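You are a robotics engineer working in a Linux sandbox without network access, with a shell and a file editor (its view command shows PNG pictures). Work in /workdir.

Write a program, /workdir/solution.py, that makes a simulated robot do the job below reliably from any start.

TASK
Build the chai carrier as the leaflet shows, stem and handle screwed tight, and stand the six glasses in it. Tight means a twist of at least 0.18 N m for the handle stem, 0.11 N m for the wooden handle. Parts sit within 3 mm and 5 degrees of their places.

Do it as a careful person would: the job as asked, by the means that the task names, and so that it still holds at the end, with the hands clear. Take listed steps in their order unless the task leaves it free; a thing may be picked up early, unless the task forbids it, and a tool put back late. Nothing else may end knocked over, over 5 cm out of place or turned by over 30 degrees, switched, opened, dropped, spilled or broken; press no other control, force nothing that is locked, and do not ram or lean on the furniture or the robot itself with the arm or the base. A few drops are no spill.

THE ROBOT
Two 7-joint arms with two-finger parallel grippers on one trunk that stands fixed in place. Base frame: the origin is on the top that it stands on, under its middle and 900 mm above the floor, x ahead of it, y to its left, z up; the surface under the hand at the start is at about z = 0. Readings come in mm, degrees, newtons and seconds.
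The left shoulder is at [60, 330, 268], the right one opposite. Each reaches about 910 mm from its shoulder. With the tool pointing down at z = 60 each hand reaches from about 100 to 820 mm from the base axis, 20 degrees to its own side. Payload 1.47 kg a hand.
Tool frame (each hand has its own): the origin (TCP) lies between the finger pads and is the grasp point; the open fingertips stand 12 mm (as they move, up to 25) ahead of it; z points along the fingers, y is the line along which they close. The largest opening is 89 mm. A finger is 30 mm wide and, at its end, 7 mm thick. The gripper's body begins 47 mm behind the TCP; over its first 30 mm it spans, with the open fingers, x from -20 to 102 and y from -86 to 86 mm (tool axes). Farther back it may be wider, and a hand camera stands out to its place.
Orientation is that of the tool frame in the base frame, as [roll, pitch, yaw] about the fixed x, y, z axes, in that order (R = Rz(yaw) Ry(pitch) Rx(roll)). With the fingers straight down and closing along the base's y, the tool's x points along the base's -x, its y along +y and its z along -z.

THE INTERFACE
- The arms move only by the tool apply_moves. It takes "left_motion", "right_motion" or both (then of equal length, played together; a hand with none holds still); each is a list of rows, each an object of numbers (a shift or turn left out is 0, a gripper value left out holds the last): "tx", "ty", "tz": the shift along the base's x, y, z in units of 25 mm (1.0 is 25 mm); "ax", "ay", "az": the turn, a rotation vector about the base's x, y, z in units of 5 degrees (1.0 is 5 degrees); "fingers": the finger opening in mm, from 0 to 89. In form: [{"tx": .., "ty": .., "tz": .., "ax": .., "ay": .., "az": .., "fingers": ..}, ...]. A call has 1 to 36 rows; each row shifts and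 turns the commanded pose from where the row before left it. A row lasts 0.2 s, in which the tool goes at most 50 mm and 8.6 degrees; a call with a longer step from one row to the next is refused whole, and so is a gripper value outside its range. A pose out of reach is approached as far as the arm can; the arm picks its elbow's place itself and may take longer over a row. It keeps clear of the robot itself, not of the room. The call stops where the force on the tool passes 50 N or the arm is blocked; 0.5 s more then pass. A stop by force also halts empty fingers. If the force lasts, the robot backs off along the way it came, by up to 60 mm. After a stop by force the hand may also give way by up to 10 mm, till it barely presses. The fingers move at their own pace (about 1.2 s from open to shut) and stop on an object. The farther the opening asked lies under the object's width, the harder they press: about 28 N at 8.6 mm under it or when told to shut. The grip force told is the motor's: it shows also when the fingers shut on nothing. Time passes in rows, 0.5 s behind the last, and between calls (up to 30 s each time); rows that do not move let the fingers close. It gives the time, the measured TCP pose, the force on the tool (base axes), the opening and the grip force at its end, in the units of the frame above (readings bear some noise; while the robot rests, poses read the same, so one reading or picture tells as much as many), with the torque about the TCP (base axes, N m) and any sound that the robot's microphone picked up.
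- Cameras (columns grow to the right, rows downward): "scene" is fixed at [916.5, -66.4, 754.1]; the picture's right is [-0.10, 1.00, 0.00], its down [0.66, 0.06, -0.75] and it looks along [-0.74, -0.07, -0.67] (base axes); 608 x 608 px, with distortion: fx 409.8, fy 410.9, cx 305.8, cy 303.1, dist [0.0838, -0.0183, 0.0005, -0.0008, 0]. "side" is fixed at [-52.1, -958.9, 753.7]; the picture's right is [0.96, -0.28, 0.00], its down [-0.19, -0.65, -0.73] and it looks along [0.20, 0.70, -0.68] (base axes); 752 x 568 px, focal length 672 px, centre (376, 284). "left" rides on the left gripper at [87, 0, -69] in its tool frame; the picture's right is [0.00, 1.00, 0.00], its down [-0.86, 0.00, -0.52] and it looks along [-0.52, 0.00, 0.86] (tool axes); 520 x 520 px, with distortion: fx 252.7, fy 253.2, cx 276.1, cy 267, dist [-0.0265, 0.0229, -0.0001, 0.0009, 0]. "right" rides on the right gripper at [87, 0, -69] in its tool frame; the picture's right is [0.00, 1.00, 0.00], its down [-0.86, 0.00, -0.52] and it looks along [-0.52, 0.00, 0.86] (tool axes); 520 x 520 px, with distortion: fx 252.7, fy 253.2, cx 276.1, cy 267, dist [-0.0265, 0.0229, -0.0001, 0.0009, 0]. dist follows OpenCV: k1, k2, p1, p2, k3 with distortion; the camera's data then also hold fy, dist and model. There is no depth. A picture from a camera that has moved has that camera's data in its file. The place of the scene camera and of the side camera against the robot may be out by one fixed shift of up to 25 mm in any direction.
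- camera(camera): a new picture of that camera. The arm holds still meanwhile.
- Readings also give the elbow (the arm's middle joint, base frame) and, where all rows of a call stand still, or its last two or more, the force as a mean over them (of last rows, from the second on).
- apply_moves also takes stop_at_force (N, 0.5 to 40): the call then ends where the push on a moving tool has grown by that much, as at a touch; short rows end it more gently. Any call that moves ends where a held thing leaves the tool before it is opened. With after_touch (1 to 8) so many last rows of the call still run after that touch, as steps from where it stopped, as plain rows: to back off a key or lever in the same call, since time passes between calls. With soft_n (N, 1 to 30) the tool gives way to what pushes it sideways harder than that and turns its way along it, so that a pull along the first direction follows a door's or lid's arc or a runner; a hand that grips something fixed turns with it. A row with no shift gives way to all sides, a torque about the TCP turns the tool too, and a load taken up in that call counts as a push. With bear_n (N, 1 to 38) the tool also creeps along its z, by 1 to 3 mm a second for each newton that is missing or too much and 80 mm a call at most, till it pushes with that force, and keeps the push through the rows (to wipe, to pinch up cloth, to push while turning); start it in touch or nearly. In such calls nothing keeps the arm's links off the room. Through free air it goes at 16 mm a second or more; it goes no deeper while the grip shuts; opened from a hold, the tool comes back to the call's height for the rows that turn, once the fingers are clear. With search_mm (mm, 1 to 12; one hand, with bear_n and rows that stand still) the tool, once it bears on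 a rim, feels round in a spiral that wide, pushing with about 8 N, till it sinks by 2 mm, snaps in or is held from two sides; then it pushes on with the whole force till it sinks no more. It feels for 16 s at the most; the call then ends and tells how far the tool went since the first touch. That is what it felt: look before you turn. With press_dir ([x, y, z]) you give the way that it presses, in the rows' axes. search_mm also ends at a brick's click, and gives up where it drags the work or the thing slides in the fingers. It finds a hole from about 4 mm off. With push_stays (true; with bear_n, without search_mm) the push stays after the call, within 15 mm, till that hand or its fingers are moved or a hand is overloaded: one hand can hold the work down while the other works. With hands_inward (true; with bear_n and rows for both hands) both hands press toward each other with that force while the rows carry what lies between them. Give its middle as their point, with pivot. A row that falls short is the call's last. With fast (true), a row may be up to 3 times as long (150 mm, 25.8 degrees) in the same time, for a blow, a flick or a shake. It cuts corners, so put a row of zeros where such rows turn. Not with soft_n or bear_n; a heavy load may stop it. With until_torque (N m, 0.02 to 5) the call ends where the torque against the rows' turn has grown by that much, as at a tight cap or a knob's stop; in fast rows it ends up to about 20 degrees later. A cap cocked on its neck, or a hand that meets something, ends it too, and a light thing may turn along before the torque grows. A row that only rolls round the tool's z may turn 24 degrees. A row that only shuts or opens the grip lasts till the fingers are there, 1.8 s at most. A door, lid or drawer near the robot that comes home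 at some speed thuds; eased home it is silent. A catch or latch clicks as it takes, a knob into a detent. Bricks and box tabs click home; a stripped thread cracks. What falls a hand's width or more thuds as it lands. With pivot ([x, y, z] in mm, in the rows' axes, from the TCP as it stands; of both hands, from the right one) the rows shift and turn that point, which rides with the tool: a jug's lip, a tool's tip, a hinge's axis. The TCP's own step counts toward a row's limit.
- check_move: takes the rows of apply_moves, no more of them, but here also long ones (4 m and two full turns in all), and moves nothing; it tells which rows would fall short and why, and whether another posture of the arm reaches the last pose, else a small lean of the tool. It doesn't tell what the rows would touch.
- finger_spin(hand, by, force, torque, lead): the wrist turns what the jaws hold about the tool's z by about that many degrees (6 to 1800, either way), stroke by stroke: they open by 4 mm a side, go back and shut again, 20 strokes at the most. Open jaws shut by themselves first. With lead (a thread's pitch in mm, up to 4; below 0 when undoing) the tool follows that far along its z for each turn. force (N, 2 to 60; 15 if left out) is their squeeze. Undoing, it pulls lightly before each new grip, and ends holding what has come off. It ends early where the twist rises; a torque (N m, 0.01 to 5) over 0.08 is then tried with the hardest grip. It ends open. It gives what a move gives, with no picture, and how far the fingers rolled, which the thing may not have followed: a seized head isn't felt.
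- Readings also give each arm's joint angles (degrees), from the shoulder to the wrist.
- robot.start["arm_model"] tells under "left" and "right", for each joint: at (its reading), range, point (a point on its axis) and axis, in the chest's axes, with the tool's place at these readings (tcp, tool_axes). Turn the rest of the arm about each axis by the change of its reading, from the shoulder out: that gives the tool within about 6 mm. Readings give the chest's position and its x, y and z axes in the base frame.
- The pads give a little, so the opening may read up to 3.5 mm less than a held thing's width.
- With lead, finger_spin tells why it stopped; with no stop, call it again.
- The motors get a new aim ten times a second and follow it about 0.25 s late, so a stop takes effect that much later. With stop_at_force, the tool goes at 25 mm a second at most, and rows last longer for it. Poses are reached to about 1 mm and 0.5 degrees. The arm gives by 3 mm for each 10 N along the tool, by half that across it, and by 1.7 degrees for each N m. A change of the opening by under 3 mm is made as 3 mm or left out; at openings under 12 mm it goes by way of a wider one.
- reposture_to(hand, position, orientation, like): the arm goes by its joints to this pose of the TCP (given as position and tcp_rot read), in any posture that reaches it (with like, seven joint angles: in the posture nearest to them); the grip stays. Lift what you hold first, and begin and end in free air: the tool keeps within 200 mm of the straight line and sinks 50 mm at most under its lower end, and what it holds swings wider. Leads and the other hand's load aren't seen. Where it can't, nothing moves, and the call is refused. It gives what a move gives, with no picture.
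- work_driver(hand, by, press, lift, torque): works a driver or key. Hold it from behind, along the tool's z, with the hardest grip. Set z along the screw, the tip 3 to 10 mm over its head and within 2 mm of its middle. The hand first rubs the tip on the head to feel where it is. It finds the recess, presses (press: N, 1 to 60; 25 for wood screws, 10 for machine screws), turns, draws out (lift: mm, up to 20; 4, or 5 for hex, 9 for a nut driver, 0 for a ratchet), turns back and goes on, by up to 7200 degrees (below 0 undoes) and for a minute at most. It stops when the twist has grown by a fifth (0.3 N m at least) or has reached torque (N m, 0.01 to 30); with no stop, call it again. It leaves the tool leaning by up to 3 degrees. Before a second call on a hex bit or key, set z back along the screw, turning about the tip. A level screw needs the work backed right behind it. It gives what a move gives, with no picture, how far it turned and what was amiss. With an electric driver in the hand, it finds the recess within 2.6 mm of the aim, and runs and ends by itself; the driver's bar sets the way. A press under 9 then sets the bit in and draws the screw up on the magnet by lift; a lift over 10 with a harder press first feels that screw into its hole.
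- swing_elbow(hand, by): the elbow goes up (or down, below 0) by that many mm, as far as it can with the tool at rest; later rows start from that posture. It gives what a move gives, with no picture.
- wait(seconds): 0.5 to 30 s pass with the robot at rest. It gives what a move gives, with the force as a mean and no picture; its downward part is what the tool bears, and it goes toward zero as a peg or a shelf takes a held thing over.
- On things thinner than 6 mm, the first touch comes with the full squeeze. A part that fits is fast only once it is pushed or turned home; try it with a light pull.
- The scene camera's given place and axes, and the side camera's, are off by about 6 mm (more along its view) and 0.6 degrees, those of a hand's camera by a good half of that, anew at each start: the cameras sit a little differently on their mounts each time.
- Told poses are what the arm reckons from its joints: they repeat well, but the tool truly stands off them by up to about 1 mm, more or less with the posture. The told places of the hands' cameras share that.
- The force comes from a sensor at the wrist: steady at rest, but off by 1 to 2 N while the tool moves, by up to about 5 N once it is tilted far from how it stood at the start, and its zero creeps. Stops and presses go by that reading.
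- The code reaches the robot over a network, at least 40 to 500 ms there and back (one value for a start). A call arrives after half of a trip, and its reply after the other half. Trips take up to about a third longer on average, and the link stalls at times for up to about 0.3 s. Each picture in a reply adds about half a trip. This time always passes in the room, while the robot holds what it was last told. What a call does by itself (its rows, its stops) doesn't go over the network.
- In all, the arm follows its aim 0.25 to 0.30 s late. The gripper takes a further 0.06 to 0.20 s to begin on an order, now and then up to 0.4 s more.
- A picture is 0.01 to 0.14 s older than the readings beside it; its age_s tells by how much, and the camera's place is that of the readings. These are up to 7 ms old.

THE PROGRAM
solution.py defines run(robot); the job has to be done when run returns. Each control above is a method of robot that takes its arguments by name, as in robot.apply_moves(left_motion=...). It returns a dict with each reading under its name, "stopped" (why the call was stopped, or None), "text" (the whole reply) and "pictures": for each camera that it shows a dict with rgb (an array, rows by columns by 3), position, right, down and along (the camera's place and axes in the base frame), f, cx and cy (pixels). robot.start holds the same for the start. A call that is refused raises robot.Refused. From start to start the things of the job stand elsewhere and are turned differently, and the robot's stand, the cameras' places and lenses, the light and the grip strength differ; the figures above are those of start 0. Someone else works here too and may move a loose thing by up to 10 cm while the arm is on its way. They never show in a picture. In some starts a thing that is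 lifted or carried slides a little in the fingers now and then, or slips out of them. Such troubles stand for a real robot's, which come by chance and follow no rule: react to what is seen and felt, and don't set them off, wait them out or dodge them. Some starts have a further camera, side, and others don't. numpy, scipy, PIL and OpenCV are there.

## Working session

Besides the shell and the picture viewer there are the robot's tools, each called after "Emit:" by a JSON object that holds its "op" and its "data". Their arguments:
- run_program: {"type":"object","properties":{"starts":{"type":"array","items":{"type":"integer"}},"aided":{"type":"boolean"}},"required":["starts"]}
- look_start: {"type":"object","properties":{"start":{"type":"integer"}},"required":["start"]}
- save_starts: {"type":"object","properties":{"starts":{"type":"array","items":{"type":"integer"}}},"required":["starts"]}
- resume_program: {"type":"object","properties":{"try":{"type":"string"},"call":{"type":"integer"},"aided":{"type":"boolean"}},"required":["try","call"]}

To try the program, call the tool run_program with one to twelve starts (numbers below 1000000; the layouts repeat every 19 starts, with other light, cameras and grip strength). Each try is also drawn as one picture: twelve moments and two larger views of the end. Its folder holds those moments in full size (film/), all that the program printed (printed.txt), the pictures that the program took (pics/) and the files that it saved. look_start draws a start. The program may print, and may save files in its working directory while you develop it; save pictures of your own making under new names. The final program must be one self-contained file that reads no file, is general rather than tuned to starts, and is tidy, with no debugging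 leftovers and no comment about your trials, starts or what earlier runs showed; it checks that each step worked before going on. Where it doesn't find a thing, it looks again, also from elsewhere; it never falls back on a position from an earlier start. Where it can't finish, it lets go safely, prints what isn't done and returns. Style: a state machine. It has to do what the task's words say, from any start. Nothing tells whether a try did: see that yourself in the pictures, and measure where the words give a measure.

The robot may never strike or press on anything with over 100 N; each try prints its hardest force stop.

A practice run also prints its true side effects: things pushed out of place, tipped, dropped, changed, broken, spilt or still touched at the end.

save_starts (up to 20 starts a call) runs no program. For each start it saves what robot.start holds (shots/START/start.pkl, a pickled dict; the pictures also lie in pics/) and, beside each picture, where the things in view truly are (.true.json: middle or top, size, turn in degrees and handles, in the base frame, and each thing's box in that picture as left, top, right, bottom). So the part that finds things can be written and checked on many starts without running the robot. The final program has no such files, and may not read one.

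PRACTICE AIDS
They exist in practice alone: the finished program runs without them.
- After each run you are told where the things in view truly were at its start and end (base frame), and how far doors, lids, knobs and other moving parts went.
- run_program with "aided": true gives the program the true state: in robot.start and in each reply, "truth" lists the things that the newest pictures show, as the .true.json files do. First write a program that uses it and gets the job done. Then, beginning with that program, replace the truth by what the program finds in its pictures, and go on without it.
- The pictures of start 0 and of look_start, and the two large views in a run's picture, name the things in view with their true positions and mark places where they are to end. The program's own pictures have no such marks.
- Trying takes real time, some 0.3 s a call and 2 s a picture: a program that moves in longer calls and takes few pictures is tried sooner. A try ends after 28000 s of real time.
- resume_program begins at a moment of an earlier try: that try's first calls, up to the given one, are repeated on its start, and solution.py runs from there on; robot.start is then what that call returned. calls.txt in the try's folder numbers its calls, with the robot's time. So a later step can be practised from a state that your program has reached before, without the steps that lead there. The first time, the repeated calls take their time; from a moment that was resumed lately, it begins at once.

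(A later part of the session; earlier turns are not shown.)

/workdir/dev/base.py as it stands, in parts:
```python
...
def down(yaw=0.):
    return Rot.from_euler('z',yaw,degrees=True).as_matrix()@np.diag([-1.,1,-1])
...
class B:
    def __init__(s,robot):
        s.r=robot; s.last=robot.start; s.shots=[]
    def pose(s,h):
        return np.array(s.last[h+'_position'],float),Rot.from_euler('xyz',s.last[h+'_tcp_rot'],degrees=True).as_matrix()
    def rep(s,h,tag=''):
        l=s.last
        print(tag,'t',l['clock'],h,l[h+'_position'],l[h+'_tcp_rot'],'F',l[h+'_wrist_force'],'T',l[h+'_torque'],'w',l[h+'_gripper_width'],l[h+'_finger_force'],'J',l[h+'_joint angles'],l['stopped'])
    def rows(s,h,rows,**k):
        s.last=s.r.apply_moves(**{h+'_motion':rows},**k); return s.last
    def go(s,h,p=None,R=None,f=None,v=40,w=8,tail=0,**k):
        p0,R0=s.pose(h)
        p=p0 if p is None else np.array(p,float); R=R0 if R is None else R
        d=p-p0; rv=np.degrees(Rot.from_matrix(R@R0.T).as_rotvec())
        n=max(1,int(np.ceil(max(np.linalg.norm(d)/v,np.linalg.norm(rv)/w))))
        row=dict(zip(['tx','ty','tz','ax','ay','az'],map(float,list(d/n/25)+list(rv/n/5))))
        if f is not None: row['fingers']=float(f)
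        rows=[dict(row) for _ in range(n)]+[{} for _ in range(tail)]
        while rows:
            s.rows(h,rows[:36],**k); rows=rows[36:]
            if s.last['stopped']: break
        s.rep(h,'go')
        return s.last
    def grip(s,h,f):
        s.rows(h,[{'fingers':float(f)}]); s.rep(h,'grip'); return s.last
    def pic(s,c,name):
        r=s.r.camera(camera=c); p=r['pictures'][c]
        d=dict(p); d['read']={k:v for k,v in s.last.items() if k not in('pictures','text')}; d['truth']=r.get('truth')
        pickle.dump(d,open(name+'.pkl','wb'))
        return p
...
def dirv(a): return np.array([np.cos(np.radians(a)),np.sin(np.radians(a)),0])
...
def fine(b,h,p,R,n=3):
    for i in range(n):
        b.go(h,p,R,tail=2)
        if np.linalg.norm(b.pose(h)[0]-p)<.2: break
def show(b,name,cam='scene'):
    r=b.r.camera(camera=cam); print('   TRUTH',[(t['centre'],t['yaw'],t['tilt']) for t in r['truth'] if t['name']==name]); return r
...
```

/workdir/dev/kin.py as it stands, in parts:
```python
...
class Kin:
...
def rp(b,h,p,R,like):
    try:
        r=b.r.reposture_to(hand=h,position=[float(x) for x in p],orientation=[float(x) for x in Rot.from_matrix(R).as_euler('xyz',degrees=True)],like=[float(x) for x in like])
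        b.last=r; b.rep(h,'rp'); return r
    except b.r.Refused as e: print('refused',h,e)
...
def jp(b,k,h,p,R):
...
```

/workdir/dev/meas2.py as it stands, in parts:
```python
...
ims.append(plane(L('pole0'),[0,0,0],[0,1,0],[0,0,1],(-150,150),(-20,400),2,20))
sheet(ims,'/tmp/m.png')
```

Emit:
{"op": "run_program", "data": {"starts": [3], "aided": true}}

```text
start 3: the program ran to its end; ended at 194 s after 118 calls; force stops 0; side effects: none; picture: runs/006_start3/film.png
truly, at the start (base frame, mm): carrier base middle [274.0, 0.0, 39.0], turned -90.0 degrees; glass rack middle [257.0, -343.0, 23.0], turned -103.0 degrees; brass pillar middle [429.0, -180.0, 36.0], turned 90.0 degrees; brass pillar middle [429.0, -220.0, 36.0], turned 90.0 degrees; brass pillar middle [429.0, -260.0, 36.0], turned 90.0 degrees; brass pillar middle [429.0, -300.0, 36.0], turned 90.0 degrees; chai glass middle [109.0, 136.0, 43.0], turned 46.0 degrees; chai glass middle [359.0, 395.0, 43.0], turned 49.0 degrees; chai glass middle [93.0, 28.0, 43.0], turned 76.0 degrees; chai glass middle [375.0, 275.0, 43.0], turned 59.0 degrees; chai glass middle [413.0, 126.0, 43.0], turned -18.0 degrees; chai glass middle [231.0, 224.0, 43.0], turned 129.0 degrees; handle stem middle [115.0, -67.0, 13.0], turned -134.0 degrees; wooden handle middle [429.0, -352.0, 32.0], turned 0.0 degrees; leaflet middle [596.0, 152.0, 133.0], turned -85.0 degrees; parts board middle [429.0, -270.0, 12.0], turned -90.0 degrees
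truly, at the end (base frame, mm): carrier base middle [284.0, -62.0, 39.0], turned -88.0 degrees; glass rack middle [284.0, -62.0, 69.0], turned -88.0 degrees; brass pillar middle [360.0, -178.0, 36.0], turned 92.0 degrees; brass pillar middle [216.0, -182.0, 36.0], turned 91.0 degrees; brass pillar middle [353.0, 58.0, 36.0], turned 97.0 degrees; brass pillar middle [221.0, 58.0, 46.0], turned 90.0 degrees; chai glass middle [109.0, 136.0, 43.0], turned 46.0 degrees; chai glass middle [359.0, 395.0, 43.0], turned 49.0 degrees; chai glass middle [93.0, 28.0, 43.0], turned 76.0 degrees; chai glass middle [375.0, 275.0, 43.0], turned 59.0 degrees; chai glass middle [413.0, 126.0, 43.0], turned -18.0 degrees; chai glass middle [231.0, 224.0, 43.0], turned 129.0 degrees; handle stem middle [115.0, -67.0, 13.0], turned -134.0 degrees; wooden handle middle [429.0, -352.0, 32.0], turned 0.0 degrees; parts board middle [429.0, -270.0, 12.0], turned -90.0 degrees; plate rest middle [256.0, -343.0, 10.0], turned -103.0 degrees
2, 0.0] w 61.6 0.1 J [52.1, -97.7, -74.3, 174.5, -75.0, 99.1, -30.1] None
go t 174.8 right [255.5, -342.9, 35.3] [-179.9, 0.0, 76.9] F [0.2, 0.1, 0.3] T [-0.01, 0.03, 0.0] w 61.6 0.0 J [49.0, -94.9, -86.1, 176.3, -86.3, 95.1, -31.6] None
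grip t 176.2 right [255.4, -342.9, 36.2] [-180.0, 0.0, 76.8] F [0.8, -0.2, 2.3] T [0.02, 0.03, -0.03] w 42.0 27.3 J [48.9, -94.9, -85.7, 176.4, -86.0, 95.2, -31.6] None
go t 178.2 right [256.0, -344.2, 49.1] [180.0, 0.0, 76.9] F [-0.1, 0.0, -0.9] T [0.0, -0.02, 0.0] w 42.0 27.6 J [49.8, -96.4, -81.3, 175.7, -81.7, 97.1, -31.3] None
go t 180.6 right [256.1, -343.5, 130.2] [-179.9, 0.0, 76.9] F [0.2, -0.1, -1.0] T [0.02, 0.03, -0.01] w 42.0 27.7 J [59.3, -97.7, -56.9, 168.9, -58.6, 103.7, -27.1] None
go t 182.6 right [330.2, -199.9, 130.1] [-179.9, 0.0, 76.8] F [0.2, 0.0, -0.8] T [-0.01, 0.02, 0.0] w 42.0 27.8 J [101.0, -73.2, -67.5, 152.6, -62.6, 84.9, -1.1] None
go t 184.4 right [281.8, -62.3, 130.5] [179.7, -0.1, 92.3] F [-0.2, 0.1, -0.7] T [0.0, -0.02, 0.0] w 42.0 28.0 J [131.8, -63.4, -72.8, 144.7, -61.2, 77.7, 5.1] None
go t 185.6 right [283.6, -63.3, 100.0] [-180.0, 0.2, 91.8] F [0.5, 0.1, -0.9] T [-0.01, 0.06, 0.0] w 42.0 28.0 J [132.9, -62.4, -78.5, 145.9, -64.9, 73.7, 6.1] None
go t 186.8 right [282.6, -62.4, 99.3] [-179.6, -0.1, 92.3] F [0.6, 0.0, -0.5] T [0.0, 0.09, 0.0] w 42.0 27.7 J [132.8, -62.7, -78.7, 146.0, -64.9, 73.4, 5.5] None
go t 188.0 right [282.7, -62.2, 100.3] [179.7, -0.2, 91.8] F [0.3, 0.0, -1.0] T [-0.01, 0.03, -0.01] w 42.0 27.9 J [132.9, -63.1, -78.3, 146.2, -65.6, 73.9, 6.6] None
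go t 191.9 right [283.3, -62.1, 82.9] [179.7, -0.7, 91.9] F [0.5, -0.4, 1.2] T [-0.01, -0.04, 0.02] w 42.0 28.2 J [133.3, -62.8, -81.7, 147.1, -68.4, 71.1, 7.0] stopped in row 16 (right hand): the force on the tool changed by as much as was asked; the commanded pose now lies on the row's line, as far along as the tool got
   >> right joints allow a turn about the tool's z of: [200.0, -180.0] | stopped in row 16 (right hand): the force on the tool changed by as much as was asked; the commanded pose now lies on the row's line, as far along as the tool got
grip t 193.2 right [283.4, -61.8, 82.9] [179.7, 0.1, 91.9] F [-0.3, 0.4, 0.2] T [-0.07, -0.04, 0.0] w 60.1 0.0 J [134.1, -62.3, -81.8, 146.6, -68.0, 71.5, 7.2] None
go t 194.3 right [281.8, -63.1, 160.1] [179.6, -0.1, 91.9] F [0.1, 0.0, 0.2] T [-0.01, 0.0, 0.0] w 60.1 0.0 J [130.7, -62.7, -67.8, 142.7, -56.9, 80.6, 4.2] None
   TRUTH [([284.0, -62.0, 69.0], -88.0, 5)]
```

```bash
cd /workdir; cat > dev/log.sh <<'E'
#!/bin/bash
# compact view of an experiment's log
sed -E 's/ J \[[^]]*\]//; s/ None$//; s/(left|right) joints allow[^|]*\|?//; s/stopped in row ([0-9]+) \((left|right) hand\): the force on the tool changed by as much as was asked; the commanded pose now lies on the row.s line, as far along as the tool got/TOUCH\1/g; s/, /,/g; s/ right / R /; s/ left / L /' runs/$1*/printed.txt | cut -c1-${2:-260}
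E
chmod +x dev/log.sh; dev/log.sh 006 | sed -n 1,92p
```

```text
go t 1.4 L [329.3,330.4,299.4] [-179.9,0.2,-179.8] F [0.0,0.1,0.0] T [0.0,-0.01,0.01] w 88.8 0.1
rp t 2.8 R [272.8,-0.4,159.6] [-179.8,0.1,-180.0] F [0.0,-0.4,-0.1] T [0.06,0.02,0.0] w 88.8 0.1
grip t 4.4 R [272.9,-0.8,159.6] [180.0,0.1,-180.0] F [0.3,0.0,-0.2] T [0.0,0.04,0.0] w 29.6 0.1
go t 5.6 R [272.8,-0.5,120.4] [180.0,0.1,-180.0] F [-0.1,0.2,0.2] T [-0.03,-0.02,0.0] w 29.6 0.2
go t 6.8 R [272.8,-0.6,120.4] [180.0,0.1,-180.0] F [-0.1,0.1,0.2] T [-0.02,-0.02,-0.01] w 29.6 0.0
go t 8.0 R [272.8,-0.3,119.5] [180.0,-0.6,-180.0] F [0.0,0.2,0.1] T [-0.03,0.01,-0.01] w 29.6 0.1
go t 10.6 R [272.5,-0.4,72.4] [180.0,-0.6,-180.0] F [0.1,-0.3,0.4] T [0.03,0.02,0.0] w 29.6 0.0
grip t 12.0 R [272.4,-0.3,72.3] [180.0,-0.6,-180.0] F [-0.1,0.2,0.3] T [0.04,-0.01,0.0] w 8.1 28.2
go t 13.6 R [273.1,-0.7,79.7] [180.0,-0.6,-180.0] F [0.2,0.3,-5.0] T [-0.04,0.04,-0.01] w 8.1 28.1
   >> 
go t 16.9 R [288.4,-61.0,80.3] [180.0,-0.6,-180.0] F [-0.1,0.2,-5.3] T [-0.03,0.0,0.0] w 8.1 28.0
go t 19.1 R [288.6,-60.7,72.4] [180.0,-0.6,-180.0] F [0.0,0.2,-5.4] T [-0.04,0.02,0.0] w 8.1 28.1 TOUCH6
   >>  TOUCH6
grip t 20.6 R [289.2,-59.9,72.5] [180.0,-0.6,-180.0] F [0.0,0.2,0.0] T [-0.03,0.0,0.0] w 29.6 0.1
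go t 21.8 R [288.4,-61.0,159.9] [180.0,-0.5,-180.0] F [0.2,0.2,0.2] T [-0.03,0.04,0.0] w 29.6 0.0
   TRUTH [([290.0,-60.0,39.0],-90.0,0)]
rp t 23.3 R [428.1,-180.8,160.3] [179.9,0.0,-179.9] F [0.0,0.3,-0.2] T [-0.03,-0.02,0.0] w 29.6 0.1
grip t 24.1 R [427.3,-180.6,159.9] [180.0,0.1,-179.9] F [0.2,0.3,-0.2] T [-0.04,0.03,0.0] w 29.6 0.0
go t 25.5 R [428.3,-180.4,100.0] [180.0,0.1,-179.9] F [0.6,0.2,0.1] T [-0.03,0.09,-0.01] w 29.6 0.1
go t 26.7 R [427.7,-180.4,100.0] [179.7,-0.2,179.6] F [0.0,-0.1,-0.1] T [0.01,0.01,0.0] w 29.6 0.0
go t 29.1 R [427.9,-180.6,56.0] [179.7,-0.3,179.6] F [0.5,0.0,0.0] T [0.0,0.08,-0.01] w 29.6 0.1
grip t 30.5 R [427.6,-180.6,55.8] [179.7,-0.3,179.6] F [0.4,0.3,0.0] T [0.03,0.08,0.0] w 14.0 28.3
go t 32.3 R [427.7,-180.2,80.2] [179.7,-0.2,179.6] F [0.2,-0.1,-0.6] T [0.02,0.03,0.0] w 14.0 28.4
go t 33.9 R [427.9,-181.0,139.7] [179.9,-0.2,179.6] F [0.2,-0.3,-0.6] T [0.05,0.05,-0.01] w 14.0 28.4
rp t 35.0 R [360.2,-178.1,140.1] [-179.8,0.1,180.0] F [0.5,-0.3,-0.3] T [0.06,0.09,-0.01] w 14.0 27.6
go t 36.5 R [361.0,-179.2,71.8] [179.8,-0.2,-179.9] F [0.1,0.3,-0.3] T [-0.04,0.02,0.0] w 14.0 28.4
go t 37.7 R [360.9,-177.8,71.7] [179.8,-0.2,-179.9] F [0.3,0.2,-0.3] T [-0.04,0.05,0.0] w 14.0 28.2
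go t 38.9 R [360.9,-178.9,72.4] [-179.8,0.2,-179.9] F [0.0,0.2,-0.1] T [-0.03,0.01,0.0] w 14.0 27.9
go t 42.2 R [361.3,-178.2,55.5] [-179.8,0.2,-179.9] F [-0.5,-0.5,3.0] T [-0.01,0.12,0.0] w 14.0 27.8
   >> 
grip t 43.5 R [361.1,-178.3,54.6] [-179.8,0.2,179.8] F [0.3,0.1,0.2] T [-0.01,0.04,0.0] w 27.6 0.0
go t 44.9 R [360.7,-179.0,139.7] [-179.9,0.2,179.8] F [0.1,0.2,-0.1] T [-0.03,0.02,-0.01] w 27.6 0.0
   TRUTH [([363.0,-178.0,36.0],90.0,0),([429.0,-220.0,36.0],90.0,0),([429.0,-260.0,36.0],90.0,0),([429.0,-300.0,36.0],90.0,0)]
rp t 46.8 R [427.4,-220.1,160.1] [179.9,-0.1,179.9] F [0.5,0.2,0.0] T [-0.03,0.07,0.0] w 27.6 0.0
grip t 47.6 R [427.4,-220.1,160.1] [179.9,-0.1,179.9] F [0.4,0.2,-0.1] T [-0.03,0.06,0.0] w 27.6 0.0
go t 49.8 R [428.3,-221.3,99.8] [-179.8,0.1,179.9] F [0.0,-0.2,0.2] T [0.02,0.01,0.0] w 27.6 0.1
go t 51.0 R [428.0,-220.3,100.0] [-179.9,0.0,-179.8] F [0.1,-0.1,0.1] T [0.01,0.01,-0.01] w 27.6 0.1
go t 52.2 R [428.1,-220.3,100.1] [-179.9,0.0,-179.8] F [0.2,0.0,0.0] T [0.01,0.03,-0.01] w 27.6 0.0
go t 54.6 R [427.5,-220.7,56.1] [-179.9,-0.1,-179.8] F [0.4,0.4,0.4] T [-0.06,0.05,0.0] w 27.6 0.0
grip t 56.0 R [427.5,-220.7,56.1] [-179.9,-0.1,-179.8] F [0.1,0.9,0.3] T [-0.07,0.03,-0.01] w 14.0 27.9
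go t 57.6 R [427.5,-220.1,80.0] [-179.9,-0.1,-179.8] F [0.2,0.0,-0.6] T [0.0,0.04,-0.01] w 14.0 27.7
go t 59.2 R [427.9,-220.6,140.5] [-179.9,-0.1,-179.8] F [0.5,-0.2,-0.5] T [0.02,0.08,-0.01] w 14.0 28.1
rp t 61.3 R [217.4,-178.1,140.2] [-179.8,0.0,179.9] F [0.3,0.1,-0.4] T [-0.01,0.05,0.0] w 14.0 27.6
go t 62.7 R [218.4,-178.3,71.6] [180.0,0.0,-179.7] F [0.3,-0.1,-0.3] T [0.0,0.05,0.0] w 14.0 28.1
go t 63.9 R [217.8,-179.1,72.3] [-180.0,0.0,179.8] F [0.2,0.1,-0.5] T [-0.01,0.03,0.01] w 14.0 27.7
go t 65.1 R [218.5,-178.5,71.9] [-180.0,0.0,179.8] F [0.4,0.1,0.0] T [-0.02,0.07,0.0] w 14.0 27.6
go t 68.4 R [217.2,-178.2,56.1] [-180.0,0.0,179.8] F [-0.1,0.0,0.4] T [-0.04,-0.03,0.0] w 14.0 27.9 TOUCH12
   >>  TOUCH12
grip t 69.6 R [217.1,-178.2,56.0] [-180.0,0.0,179.8] F [0.0,0.0,0.2] T [0.0,0.0,0.0] w 27.6 0.0
go t 70.8 R [217.6,-178.9,140.4] [179.9,0.1,179.8] F [0.4,0.1,0.2] T [-0.02,0.06,0.0] w 27.6 0.1
   TRUTH [([363.0,-178.0,36.0],90.0,0),([219.0,-178.0,36.0],90.0,0),([429.0,-260.0,36.0],90.0,0),([429.0,-300.0,36.0],90.0,0)]
rp t 72.9 R [428.4,-260.2,160.1] [-179.8,0.1,-179.9] F [0.3,-0.2,0.0] T [0.01,0.03,-0.01] w 27.6 0.0
grip t 73.8 R [428.0,-260.0,160.1] [-179.8,0.1,-179.9] F [0.2,-0.1,0.1] T [0.0,0.03,-0.01] w 27.6 0.0
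go t 75.2 R [427.5,-261.1,99.8] [179.9,-0.1,-179.9] F [0.2,-0.1,0.1] T [0.0,0.04,0.01] w 27.6 0.1
go t 76.4 R [428.3,-260.3,99.9] [179.8,-0.1,-179.9] F [0.2,0.1,-0.3] T [-0.03,0.04,0.0] w 27.6 0.1
go t 77.6 R [428.3,-260.5,100.2] [-180.0,0.1,179.8] F [0.0,-0.1,0.1] T [0.0,0.0,0.0] w 27.6 0.0
go t 80.0 R [426.7,-261.0,56.2] [-180.0,0.1,179.8] F [0.4,-0.3,0.5] T [0.04,0.06,0.0] w 27.6 0.0
grip t 81.4 R [426.8,-260.8,56.4] [-180.0,0.1,179.8] F [0.6,0.3,0.6] T [0.04,0.08,0.01] w 14.0 27.7
go t 83.0 R [428.3,-260.1,80.5] [-180.0,0.1,179.8] F [0.1,0.1,-0.6] T [-0.01,0.01,-0.01] w 14.0 28.6
go t 84.6 R [427.4,-260.5,139.5] [-180.0,0.1,179.8] F [0.3,0.4,-0.4] T [-0.07,0.04,0.0] w 14.0 28.1
rp t 87.0 R [361.3,57.8,139.6] [-180.0,0.1,179.7] F [0.0,0.2,-0.3] T [-0.04,0.0,0.0] w 14.0 28.1
go t 89.2 R [361.0,61.1,72.1] [-179.9,0.1,-179.7] F [0.2,0.2,-0.4] T [-0.04,0.02,0.0] w 14.0 28.3
go t 90.4 R [359.9,60.2,72.2] [180.0,0.1,-179.7] F [0.1,0.1,-0.3] T [-0.02,0.02,0.0] w 14.0 27.5
go t 91.7 R [361.1,59.3,71.8] [179.7,-0.3,179.7] F [-0.2,-0.2,-0.3] T [0.01,-0.03,0.0] w 14.0 27.9
go t 94.0 R [360.8,59.0,65.2] [179.7,-0.3,179.8] F [0.1,-0.1,0.1] T [-0.05,0.04,0.0] w 14.0 27.9 TOUCH8
   >>  TOUCH8
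search t 106.6 R [346.4,57.9,55.6] [179.7,0.3,178.9] F [2.9,-4.0,10.1] T [-0.19,-0.11,-0.01] w 14.0 27.9
   >>  the R tool went since the first touch: [-14.5,-0.4,-0.5]
grip t 108.2 R [346.4,57.9,55.5] [179.7,0.4,178.9] F [-0.1,-0.1,0.1] T [0.0,-0.01,0.0] w 27.6 0.0
go t 109.4 R [355.8,58.8,133.8] [179.7,-0.4,178.9] F [-0.1,0.4,0.3] T [-0.08,-0.01,0.0] w 27.6 0.0
   TRUTH [([360.0,-178.0,36.0],92.0,0),([217.0,-182.0,36.0],91.0,0),([353.0,58.0,36.0],97.0,0),([429.0,-300.0,36.0],90.0,0)]
rp t 116.0 R [428.2,-300.2,160.1] [180.0,0.1,179.9] F [0.3,-0.1,0.1] T [0.01,0.03,0.01] w 27.6 0.1
grip t 116.8 R [428.2,-300.2,160.0] [180.0,0.0,180.0] F [0.2,-0.1,0.0] T [0.01,0.03,0.0] w 27.6 0.0
go t 118.2 R [428.1,-300.7,99.8] [180.0,0.0,180.0] F [0.0,0.2,0.0] T [-0.03,0.0,0.0] w 27.6 0.0
go t 119.4 R [427.2,-300.3,99.8] [180.0,0.0,180.0] F [-0.1,-0.1,0.3] T [0.0,-0.02,0.0] w 27.6 0.0
go t 120.6 R [427.9,-300.8,100.8] [180.0,0.0,180.0] F [0.1,0.2,0.3] T [-0.03,0.02,0.0] w 27.6 0.2
go t 123.0 R [427.3,-300.6,55.2] [180.0,0.0,180.0] F [0.3,-0.1,-0.1] T [0.01,0.05,0.0] w 27.6 0.0
grip t 124.4 R [427.4,-300.6,55.1] [180.0,0.0,180.0] F [0.3,0.0,-0.2] T [0.01,0.03,0.0] w 14.0 27.8
go t 126.2 R [428.4,-300.2,81.0] [180.0,0.0,180.0] F [0.1,0.0,-0.8] T [-0.01,0.01,-0.01] w 14.0 27.6
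go t 127.8 R [427.6,-300.6,139.7] [180.0,0.0,180.0] F [0.2,-0.2,-0.5] T [0.01,0.02,0.0] w 14.0 27.9
rp t 134.1 R [220.4,57.7,139.7] [-179.9,0.1,179.9] F [0.4,0.1,-0.5] T [-0.03,0.06,0.0] w 14.0 28.1
go t 135.5 R [219.2,56.4,72.2] [179.8,-0.2,179.9] F [0.1,-0.1,-0.3] T [0.0,0.0,0.0] w 14.0 28.5
go t 136.7 R [220.4,58.6,72.0] [-179.9,0.2,-179.6] F [-0.4,0.2,-0.6] T [-0.04,-0.07,0.0] w 14.0 28.0
go t 137.9 R [219.7,57.8,71.8] [-179.9,0.2,179.9] F [0.1,-0.3,-0.5] T [0.04,0.01,0.0] w 14.0 28.1
go t 140.3 R [219.5,58.1,64.9] [-179.9,0.2,179.9] F [0.1,-0.1,0.0] T [-0.03,0.01,0.01] w 14.0 28.1 TOUCH8
   >>  TOUCH8
search t 157.5 R [219.2,58.0,64.8] [179.9,-0.2,-179.8] F [-0.9,-0.2,5.9] T [-0.02,0.06,0.0] w 14.0 27.8
   >>  the R tool went since the first touch: [0.0,0.2,-0.1]
grip t 159.1 R [219.2,57.8,64.8] [179.9,-0.2,-179.8] F [0.2,0.0,0.2] T [-0.01,0.02,0.01] w 27.6 0.0
go t 160.1 R [219.8,55.8,137.2] [179.7,-0.1,179.7] F [0.2,-0.5,0.2] T [0.08,0.03,-0.01] w 27.6 0.1
   TRUTH [([360.0,-178.0,36.0],92.0,0),([216.0,-182.0,36.0],91.0,0),([353.0,58.0,36.0],97.0,0),([221.0,58.0,46.0],90.0,0)]
   TRUTH [([284.0,-62.0,39.0],-88.0,0)]
```

```bash
cd /workdir
cat > dev/e6.py <<'E'
def run(robot):
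    b=B(robot); h='right'
    K={h:Kin(robot.start['arm_model'][h],np.array(robot.start['chest position'])) for h in('left','right')}; k=K[h]
    b.go('left',[330,330,300],down(0))
    cmd=np.array([360,-120,200.]); R0=down(140)
    jp(b,k,h,cmd,R0)
    def mv(d,n=1,tail=0,tag='',**kw):
        nonlocal cmd
        d=np.array(d,float); cmd=cmd+d
        b.rows(h,[dict(zip(['tx','ty','tz'],map(float,d/n/25)))]*n+[{}]*tail,**kw)
        p,R=b.pose(h)
        print(tag,d,'err',p-cmd,np.degrees(Rot.from_matrix(R@R0.T).as_rotvec()),b.last[h+'_wrist_force'])
    for i in range(3): mv([0,0,0],tail=3,tag='still')
    for i in range(10): mv([.2,0,0])
    for i in range(10): mv([-.2,0,0])
    for i in range(8): mv([0,.25,0])
    for i in range(8): mv([0,-.25,0])
    for j in range(3):
        mv([0,0,40],2); mv([0,0,-30],2)
        for i in range(5): mv([0,0,-2],2)
    for j in range(2):
        mv([30,30,40],2); mv([-30,-30,-30],2); mv([0,0,-10],8)
    for j in range(2):
        mv([0,0,10],2); mv([0,0,-10],8,stop_at_force=5,tag='saf')
    for j in range(2):
        mv([0,0,10],2); mv([0,0,-10],8,soft_n=3,tag='soft')
    for j in range(3):
        b.last=robot.wait(seconds=1); print('wait',b.pose(h)[0]-cmd,b.last[h+'_wrist_force'],b.last[h+'_torque'])
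E
cat dev/base.py dev/kin.py dev/e6.py > solution.py
```

```text
(no output)
```

Emit:
{"op": "run_program", "data": {"starts": [3], "aided": true}}

```text
start 3: the program ran to its end; ended at 88 s after 79 calls; force stops 0; side effects: none; picture: runs/007_start3/film.png
truly, at the start (base frame, mm): carrier base middle [274.0, 0.0, 39.0], turned -90.0 degrees; glass rack middle [257.0, -343.0, 23.0], turned -103.0 degrees; brass pillar middle [429.0, -180.0, 36.0], turned 90.0 degrees; brass pillar middle [429.0, -220.0, 36.0], turned 90.0 degrees; brass pillar middle [429.0, -260.0, 36.0], turned 90.0 degrees; brass pillar middle [429.0, -300.0, 36.0], turned 90.0 degrees; chai glass middle [109.0, 136.0, 43.0], turned 46.0 degrees; chai glass middle [359.0, 395.0, 43.0], turned 49.0 degrees; chai glass middle [93.0, 28.0, 43.0], turned 76.0 degrees; chai glass middle [375.0, 275.0, 43.0], turned 59.0 degrees; chai glass middle [413.0, 126.0, 43.0], turned -18.0 degrees; chai glass middle [231.0, 224.0, 43.0], turned 129.0 degrees; handle stem middle [115.0, -67.0, 13.0], turned -134.0 degrees; wooden handle middle [429.0, -352.0, 32.0], turned 0.0 degrees; leaflet middle [596.0, 152.0, 133.0], turned -85.0 degrees; parts board middle [429.0, -270.0, 12.0], turned -90.0 degrees
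truly, at the end (base frame, mm): carrier base middle [274.0, 0.0, 39.0], turned -90.0 degrees; glass rack middle [257.0, -343.0, 23.0], turned -103.0 degrees; brass pillar middle [429.0, -180.0, 36.0], turned 90.0 degrees; brass pillar middle [429.0, -220.0, 36.0], turned 90.0 degrees; brass pillar middle [429.0, -260.0, 36.0], turned 90.0 degrees; brass pillar middle [429.0, -300.0, 36.0], turned 90.0 degrees; chai glass middle [109.0, 136.0, 43.0], turned 46.0 degrees; chai glass middle [359.0, 395.0, 43.0], turned 49.0 degrees; chai glass middle [93.0, 28.0, 43.0], turned 76.0 degrees; chai glass middle [375.0, 275.0, 43.0], turned 59.0 degrees; chai glass middle [413.0, 126.0, 43.0], turned -18.0 degrees; chai glass middle [231.0, 224.0, 43.0], turned 129.0 degrees; handle stem middle [115.0, -67.0, 13.0], turned -134.0 degrees; wooden handle middle [429.0, -352.0, 32.0], turned 0.0 degrees; parts board middle [429.0, -270.0, 12.0], turned -90.0 degrees; watering can middle [650.0, -220.0, 105.0], turned 160.0 degrees
[ 0.   0.5 -0.4] [0.06 0.08 0.1 ] [0.3, -0.2, 0.1]
 [ 0.  0. -2.] err [-0.4 -0.2 -0.5] [0.06 0.08 0.1 ] [0.6, 0.2, 0.2]
 [ 0.  0. -2.] err [-0.2  0.  -0.6] [0.06 0.08 0.1 ] [-0.1, 0.2, 0.4]
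 [ 0.  0. -2.] err [-0.4 -0.1  0.2] [0.06 0.08 0.1 ] [0.5, 0.2, 0.4]
 [ 0.  0. -2.] err [-0.1  0.   0.1] [0.06 0.08 0.1 ] [0.0, 0.2, 0.0]
 [ 0.  0. 40.] err [-0.3  0.4  0.2] [ 0.08 -0.06  0.1 ] [0.4, 0.0, 0.2]
 [  0.   0. -30.] err [-0.3  0.2  0.6] [0.06 0.08 0.1 ] [0.3, -0.1, 0.6]
 [ 0.  0. -2.] err [-0.3  0.2 -0.5] [0.06 0.08 0.1 ] [0.1, -0.2, 0.3]
 [ 0.  0. -2.] err [-0.4  0.2 -0.4] [0.06 0.08 0.1 ] [0.2, 0.2, 0.3]
 [ 0.  0. -2.] err [-0.5  0.  -0.5] [0.06 0.08 0.1 ] [0.0, -0.1, -0.2]
 [ 0.  0. -2.] err [-0.4  0.   0.2] [0.06 0.08 0.1 ] [0.3, -0.1, 0.2]
 [ 0.  0. -2.] err [-0.2  0.2  0.1] [0.06 0.08 0.1 ] [0.4, 0.4, 0.0]
 [ 0.  0. 40.] err [-0.1  0.2  0.4] [ 0.08 -0.06  0.1 ] [0.6, -0.1, 0.3]
 [  0.   0. -30.] err [0.1 0.2 0.1] [ 0.  -0.   0.2] [0.3, -0.1, 0.2]
 [ 0.  0. -2.] err [ 0.4 -0.2  0.3] [0.06 0.08 0.1 ] [0.2, -0.1, 0.2]
 [ 0.  0. -2.] err [ 0.  -0.1 -0.6] [0.06 0.08 0.1 ] [0.6, 0.1, 0.0]
 [ 0.  0. -2.] err [-0.1 -0.2 -0.3] [0.06 0.08 0.1 ] [0.2, 0.1, 0.4]
 [ 0.  0. -2.] err [ 0.   0.  -0.4] [0.06 0.08 0.1 ] [0.0, -0.1, 0.2]
 [ 0.  0. -2.] err [-0.2  0.   0.2] [0.06 0.08 0.1 ] [0.1, 0.0, 0.2]
 [30. 30. 40.] err [0.2 0.1 0.2] [-0.08  0.06  0.2 ] [0.1, 0.1, 0.1]
 [-30. -30. -30.] err [ 0.5 -0.4  0.3] [ 0.15 -0.13  0.1 ] [0.4, 0.1, 0.5]
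 [  0.   0. -10.] err [ 0.  -0.6  0.1] [0.06 0.08 0.1 ] [0.5, 0.1, 0.0]
 [30. 30. 40.] err [-0.1 -0.2  0. ] [-0.01  0.14  0.2 ] [-0.2, -0.2, 0.0]
 [-30. -30. -30.] err [ 0.  -0.2  0.9] [ 0.08 -0.06  0.1 ] [0.0, 0.3, 0.1]
 [  0.   0. -10.] err [0.3 0.1 0.7] [0.06 0.08 0.1 ] [0.3, 0.1, 0.4]
 [ 0.  0. 10.] err [0.2 0.  0.4] [ 0.  -0.   0.1] [0.3, 0.1, 0.1]
saf [  0.   0. -10.] err [-0.1 -0.2  1.4] [0.06 0.08 0.1 ] [0.4, 0.0, 0.2]
 [ 0.  0. 10.] err [ 0.2 -0.1  1.6] [ 0.08 -0.06  0.1 ] [0.3, 0.4, 0.1]
saf [  0.   0. -10.] err [0.1 0.  1.6] [0.06 0.08 0.1 ] [0.2, 0.4, 0.4]
 [ 0.  0. 10.] err [-0.1  0.   2. ] [ 0.08 -0.06  0.1 ] [0.4, 0.0, 0.2]
soft [  0.   0. -10.] err [ 0.  -0.1  1.5] [0.06 0.08 0.1 ] [0.1, -0.3, 0.3]
 [ 0.  0. 10.] err [-0.1  0.2  2. ] [ 0.08 -0.06  0.1 ] [0.2, 0.1, 0.1]
soft [  0.   0. -10.] err [0.1 0.  1.8] [-0.01  0.14  0.1 ] [0.0, -0.1, 0.1]
wait [-0.1  0.   2.6] [0.0, 0.3, 0.3] [-0.05, 0.01, 0.0]
wait [-0.1  0.   2.6] [0.1, 0.0, 0.1] [-0.01, 0.02, 0.0]
wait [-0.1  0.   2.6] [0.1, 0.2, 0.1] [-0.02, 0.02, 0.0]
```

```bash
cd /workdir; dev/log.sh 007 | sed 's/  */ /g' | head -50
```

```text
go t 1.4 L [329.9,329.8,299.5] [-179.9,0.3,-179.8] F [-0.1,0.2,0.2] T [-0.02,-0.02,0.01] w 88.8 0.1
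rp t 6.4 R [360.2,-119.7,199.5] [-180.0,0.0,-39.8] F [0.1,0.4,0.0] T [-0.06,0.02,0.0] w 88.8 0.1
still [0. 0. 0.] err [ 0.2 0.3 -0.4] [ 0. -0. 0.1] [-0.1,0.2,-0.1]
still [0. 0. 0.] err [ 0.2 0.3 -0.4] [ 0. -0. 0.1] [0.2,0.3,0.1]
still [0. 0. 0.] err [ 0.2 0.3 -0.4] [ 0. -0. 0.1] [0.0,0.3,0.1]
 [0.2 0. 0. ] err [ 0. 0.3 -0.4] [ 0. -0. 0.1] [0.0,0.3,0.1]
 [0.2 0. 0. ] err [-0.2 0.3 -0.4] [0.06 0.08 0.1 ] [0.0,0.3,0.1]
 [0.2 0. 0. ] err [-0.4 0.3 -0.4] [ 0. -0. 0.1] [0.0,0.3,0.1]
 [0.2 0. 0. ] err [-0.6 0.3 -0.4] [ 0. -0. 0.1] [-0.1,0.2,0.1]
 [0.2 0. 0. ] err [ 0.1 -0.6 -0.5] [0.06 0.08 0.1 ] [0.3,0.2,0.3]
 [0.2 0. 0. ] err [-0.2 -0.5 -0.5] [ 0. -0. 0.1] [0.3,0.2,0.3]
 [0.2 0. 0. ] err [-0.4 -0.5 -0.5] [ 0. -0. 0.1] [0.2,0.3,0.2]
 [0.2 0. 0. ] err [-0.6 -0.5 -0.5] [ 0. -0. 0.1] [0.3,0.2,0.4]
 [0.2 0. 0. ] err [-0.2 0.4 -0.5] [ 0. -0. 0.1] [0.3,0.3,0.3]
 [0.2 0. 0. ] err [-0.4 0.4 -0.6] [ 0. -0. 0.1] [0.2,0.3,0.2]
 [-0.2 0. 0. ] err [-0.2 0.4 -0.5] [0.06 0.08 0.1 ] [0.4,0.1,0.1]
 [-0.2 0. 0. ] err [ 0. 0.4 -0.5] [ 0. -0. 0.1] [0.3,0.2,0.3]
 [-0.2 0. 0. ] err [ 0.2 0.4 -0.5] [ 0. -0. 0.1] [0.4,0.2,0.2]
 [-0.2 0. 0. ] err [ 0.4 0.4 -0.5] [ 0. -0. 0.1] [0.3,0.2,0.3]
 [-0.2 0. 0. ] err [ 0.2 -0.3 -0.4] [0.06 0.08 0.1 ] [-0.3,0.4,0.0]
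 [-0.2 0. 0. ] err [ 0.4 -0.3 -0.4] [ 0. -0. 0.1] [-0.3,0.3,0.1]
 [-0.2 0. 0. ] err [ 0.6 -0.3 -0.4] [ 0. -0. 0.1] [-0.2,0.2,0.0]
 [-0.2 0. 0. ] err [-0.1 0.4 -0.4] [ 0. -0. 0.1] [0.3,-0.1,0.1]
 [-0.2 0. 0. ] err [ 0.2 0.3 -0.3] [ 0. -0. 0.1] [0.1,-0.2,0.3]
 [-0.2 0. 0. ] err [ 0.4 0.3 -0.4] [ 0. -0. 0.1] [0.3,-0.1,0.3]
 [0. 0.25 0. ] err [ 0.4 0.05 -0.4 ] [ 0. -0. 0.1] [0.2,-0.1,0.2]
 [0. 0.25 0. ] err [ 0.4 -0.2 -0.3] [ 0. -0. 0.1] [0.2,-0.1,0.1]
 [0. 0.25 0. ] err [ 0.4 -0.45 -0.4 ] [0.06 0.08 0.1 ] [0.2,-0.2,0.3]
 [0. 0.25 0. ] err [ 0.4 -0.7 -0.3] [ 0. -0. 0.1] [0.3,-0.2,0.2]
 [0. 0.25 0. ] err [-0.6 -0.15 0.4 ] [ 0. -0. 0.1] [0.3,0.2,0.2]
 [0. 0.25 0. ] err [-0.5 -0.5 0.3] [ 0. -0. 0.1] [0.3,0.1,0.0]
 [0. 0.25 0. ] err [0.2 0.15 0.3 ] [0.06 0.08 0.1 ] [0.3,0.2,0.2]
 [0. 0.25 0. ] err [ 0.2 -0.1 0.3] [ 0. -0. 0.1] [0.3,0.3,0.1]
 [ 0. -0.25 0. ] err [0.2 0.15 0.3 ] [ 0. -0. 0.1] [0.4,0.2,0.1]
 [ 0. -0.25 0. ] err [0.2 0.4 0.3] [ 0. -0. 0.1] [0.3,0.3,0.1]
 [ 0. -0.25 0. ] err [0.2 0.65 0.3 ] [ 0. -0. 0.1] [0.3,0.1,0.2]
 [ 0. -0.25 0. ] err [-0.5 -0.1 0.1] [ 0. -0. 0.1] [0.3,0.1,0.4]
 [ 0. -0.25 0. ] err [ 0.3 -0.65 0.4 ] [0.06 0.08 0.1 ] [0.1,0.3,0.2]
 [ 0. -0.25 0. ] err [ 0.2 -0.3 0.4] [0.06 0.08 0.1 ] [0.2,0.2,0.3]
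 [ 0. -0.25 0. ] err [0.2 0.05 0.4 ] [ 0. -0. 0.1] [0.3,0.2,0.2]
 [ 0. -0.25 0. ] err [0.2 0.2 0.4] [ 0. -0. 0.1] [0.1,0.2,0.3]
 [ 0. 0. 40.] err [-0.4 0.3 0. ] [ 0.08 -0.06 0.1 ] [0.3,-0.1,-0.2]
 [ 0. 0. -30.] err [ 0. 0.5 -0.1] [0.06 0.08 0.1 ] [0.2,-0.1,0.2]
 [ 0. 0. -2.] err [ 0. 0.5 -0.4] [0.06 0.08 0.1 ] [0.3,-0.2,0.1]
 [ 0. 0. -2.] err [-0.4 -0.2 -0.5] [0.06 0.08 0.1 ] [0.6,0.2,0.2]
 [ 0. 0. -2.] err [-0.2 0. -0.6] [0.06 0.08 0.1 ] [-0.1,0.2,0.4]
 [ 0. 0. -2.] err [-0.4 -0.1 0.2] [0.06 0.08 0.1 ] [0.5,0.2,0.4]
 [ 0. 0. -2.] err [-0.1 0. 0.1] [0.06 0.08 0.1 ] [0.0,0.2,0.0]
 [ 0. 0. 40.] err [-0.3 0.4 0.2] [ 0.08 -0.06 0.1 ] [0.4,0.0,0.2]
 [ 0. 0. -30.] err [-0.3 0.2 0.6] [0.06 0.08 0.1 ] [0.3,-0.1,0.6]
```

```bash
cd /workdir
cat > dev/sheet.py <<'E'
import sys,glob,pickle,numpy as np,cv2
d=glob.glob(f'/workdir/runs/{sys.argv[1]}*')[0]; ims=[]
for n in sys.argv[2:]:
    im=pickle.load(open(f'{d}/{n}.pkl','rb'))['rgb']; im=(255*(im/255.)**.8).astype(np.uint8)
    im=cv2.resize(im,(int(im.shape[1]*500/im.shape[0]),500),interpolation=cv2.INTER_AREA)[:,:500].copy()
    cv2.putText(im,n,(5,20),0,.7,(255,255,0),2); ims.append(im)
while len(ims)%4: ims.append(np.zeros_like(ims[0]))
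cv2.imwrite('/tmp/m.png',np.vstack([np.hstack(ims[i:i+4]) for i in range(0,len(ims),4)])[:,:,::-1])
E
python3 dev/sheet.py 006 basehold pilhold0 pilover0 pilover2 rackover rackhold rackabove rackdone
```

```text
(no output)
```

View /tmp/m.png

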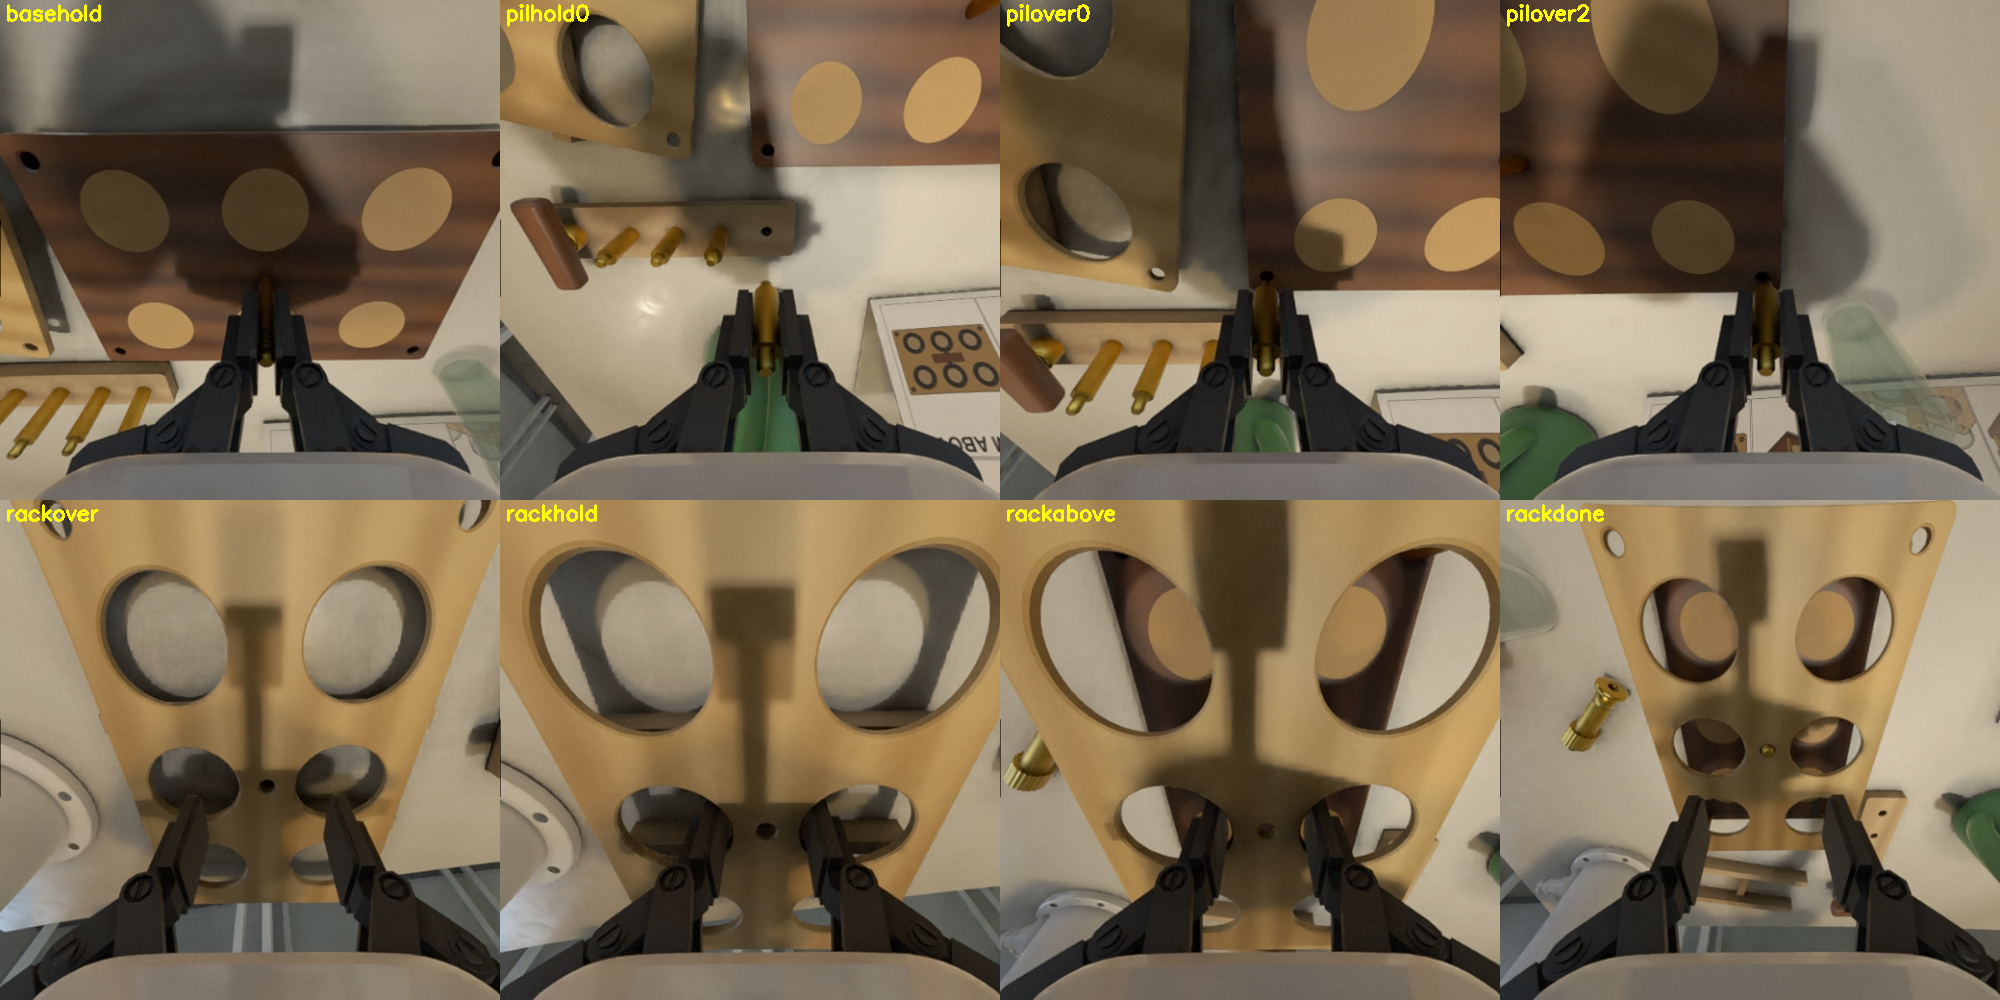

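```bash
cd /workdir; python3 - <<'E'
s=open('dev/base.py').read()
s=s.replace("s.r=robot; s.last=robot.start; s.shots=[]","s.r=robot; s.last=robot.start; s.shots=[]; s.cmd={}")
s=s.replace("""        p0,R0=s.pose(h)
        p=p0""","""        p0,R0=s.pose(h)
        if not k and h in s.cmd and abs(s.cmd[h][0]-p0).max()<1.1: p0,R0=s.cmd[h]
        p=p0""")
s=s.replace("""        s.rep(h,'go')
""","""        s.cmd[h]=(p,R)
        if s.last['stopped']: s.cmd.pop(h)
        s.rep(h,'go')
""")
s=s.replace("for i in range(n):\n        b.go(h,p,R,tail=2)","for i in range(1):\n        b.go(h,p,R,tail=2)")
open('dev/base.py','w').write(s)
s=open('dev/kin.py').read()
s=s.replace("b.last=r; b.rep(h,'rp')","b.last=r; b.cmd[h]=(np.array(p,float),R); b.rep(h,'rp')")
open('dev/kin.py','w').write(s)
E
cat > dev/e5.py <<'E'
def run(robot):
    b=B(robot); h='right'
    K={h:Kin(robot.start['arm_model'][h],np.array(robot.start['chest position'])) for h in('left','right')}; k=K[h]
    b.go('left',[330,330,300],down(0))
    o=np.array([-1.2,-.5,0]); up=np.array([0,0,1.])
    c=np.array([274,0,0])+o; u=dirv(-90); v=dirv(0)
    for n,(i,j) in enumerate([(1,1),(1,-1),(-1,1),(-1,-1)]):
        p=np.array([429,-180-40*n,0])+o
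        R=down(0)
        jp(b,k,h,p+140*up,R); b.go(h,p+100*up,R,f=28,v=8); b.go(h,p+56*up,v=15); b.grip(h,0)
        off=(b.pose(h)[0]-p)*[1,0,0]
        b.go(h,p+80*up,v=8); b.go(h,p+140*up)
        q=c+118*i*u+72*j*v+off
        jp(b,k,h,q+140*up,R); b.go(h,q+67*up,R); print('target',q)
        for z in(64,62,55): b.go(h,q+z*up,v=2)
        b.grip(h,28); b.go(h,q+140*up)
    show(b,'brass pillar')
    t=[t for t in show(b,'carrier base')['truth'] if t['name']=='carrier base'][0]
    c=np.array(t['centre'])*[1,1,0]+o; yaw=t['yaw']
    p=np.array([257,-343,0])+o; R=down(-103)
    b.go(h,[350,-200,200]); jp(b,k,h,p+130*up,R); b.grip(h,62);  b.go(h,p+36*up,v=20); b.grip(h,20)
    b.go(h,p+50*up,v=4); b.go(h,p+130*up,v=20)
    b.go(h,[330,-200,130],v=25); R=down(yaw); b.go(h,c+130*up,R,v=25); b.go(h,c+95*up,R)
    for z in(90,85,83,81,79,77,75,73,71): b.go(h,c+z*up,v=2)
    b.grip(h,60); b.go(h,c+200*up); show(b,'glass rack')
    # stem
    s=np.array([115,-67,13])+o; a=dirv(-134)
    for al,side in[(20,1),(0,1),(45,-1),(30,-1)]:
        z=-up*np.cos(np.radians(al))-a*np.sin(np.radians(al)); x=side*(a*np.cos(np.radians(al))-up*np.sin(np.radians(al))); R=np.c_[x,np.cross(z,x),z]
        print(al,side)
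        if jp(b,k,h,s+a*15+150*up,R):
            print(robot.check_move(right_motion=[{'tz':-135/25}])['text']); b.pic('scene',f'st{al}')
    b.go(h,None,f=50)
E
cat dev/base.py dev/kin.py dev/e5.py > solution.py
```

```text
(no output)
```

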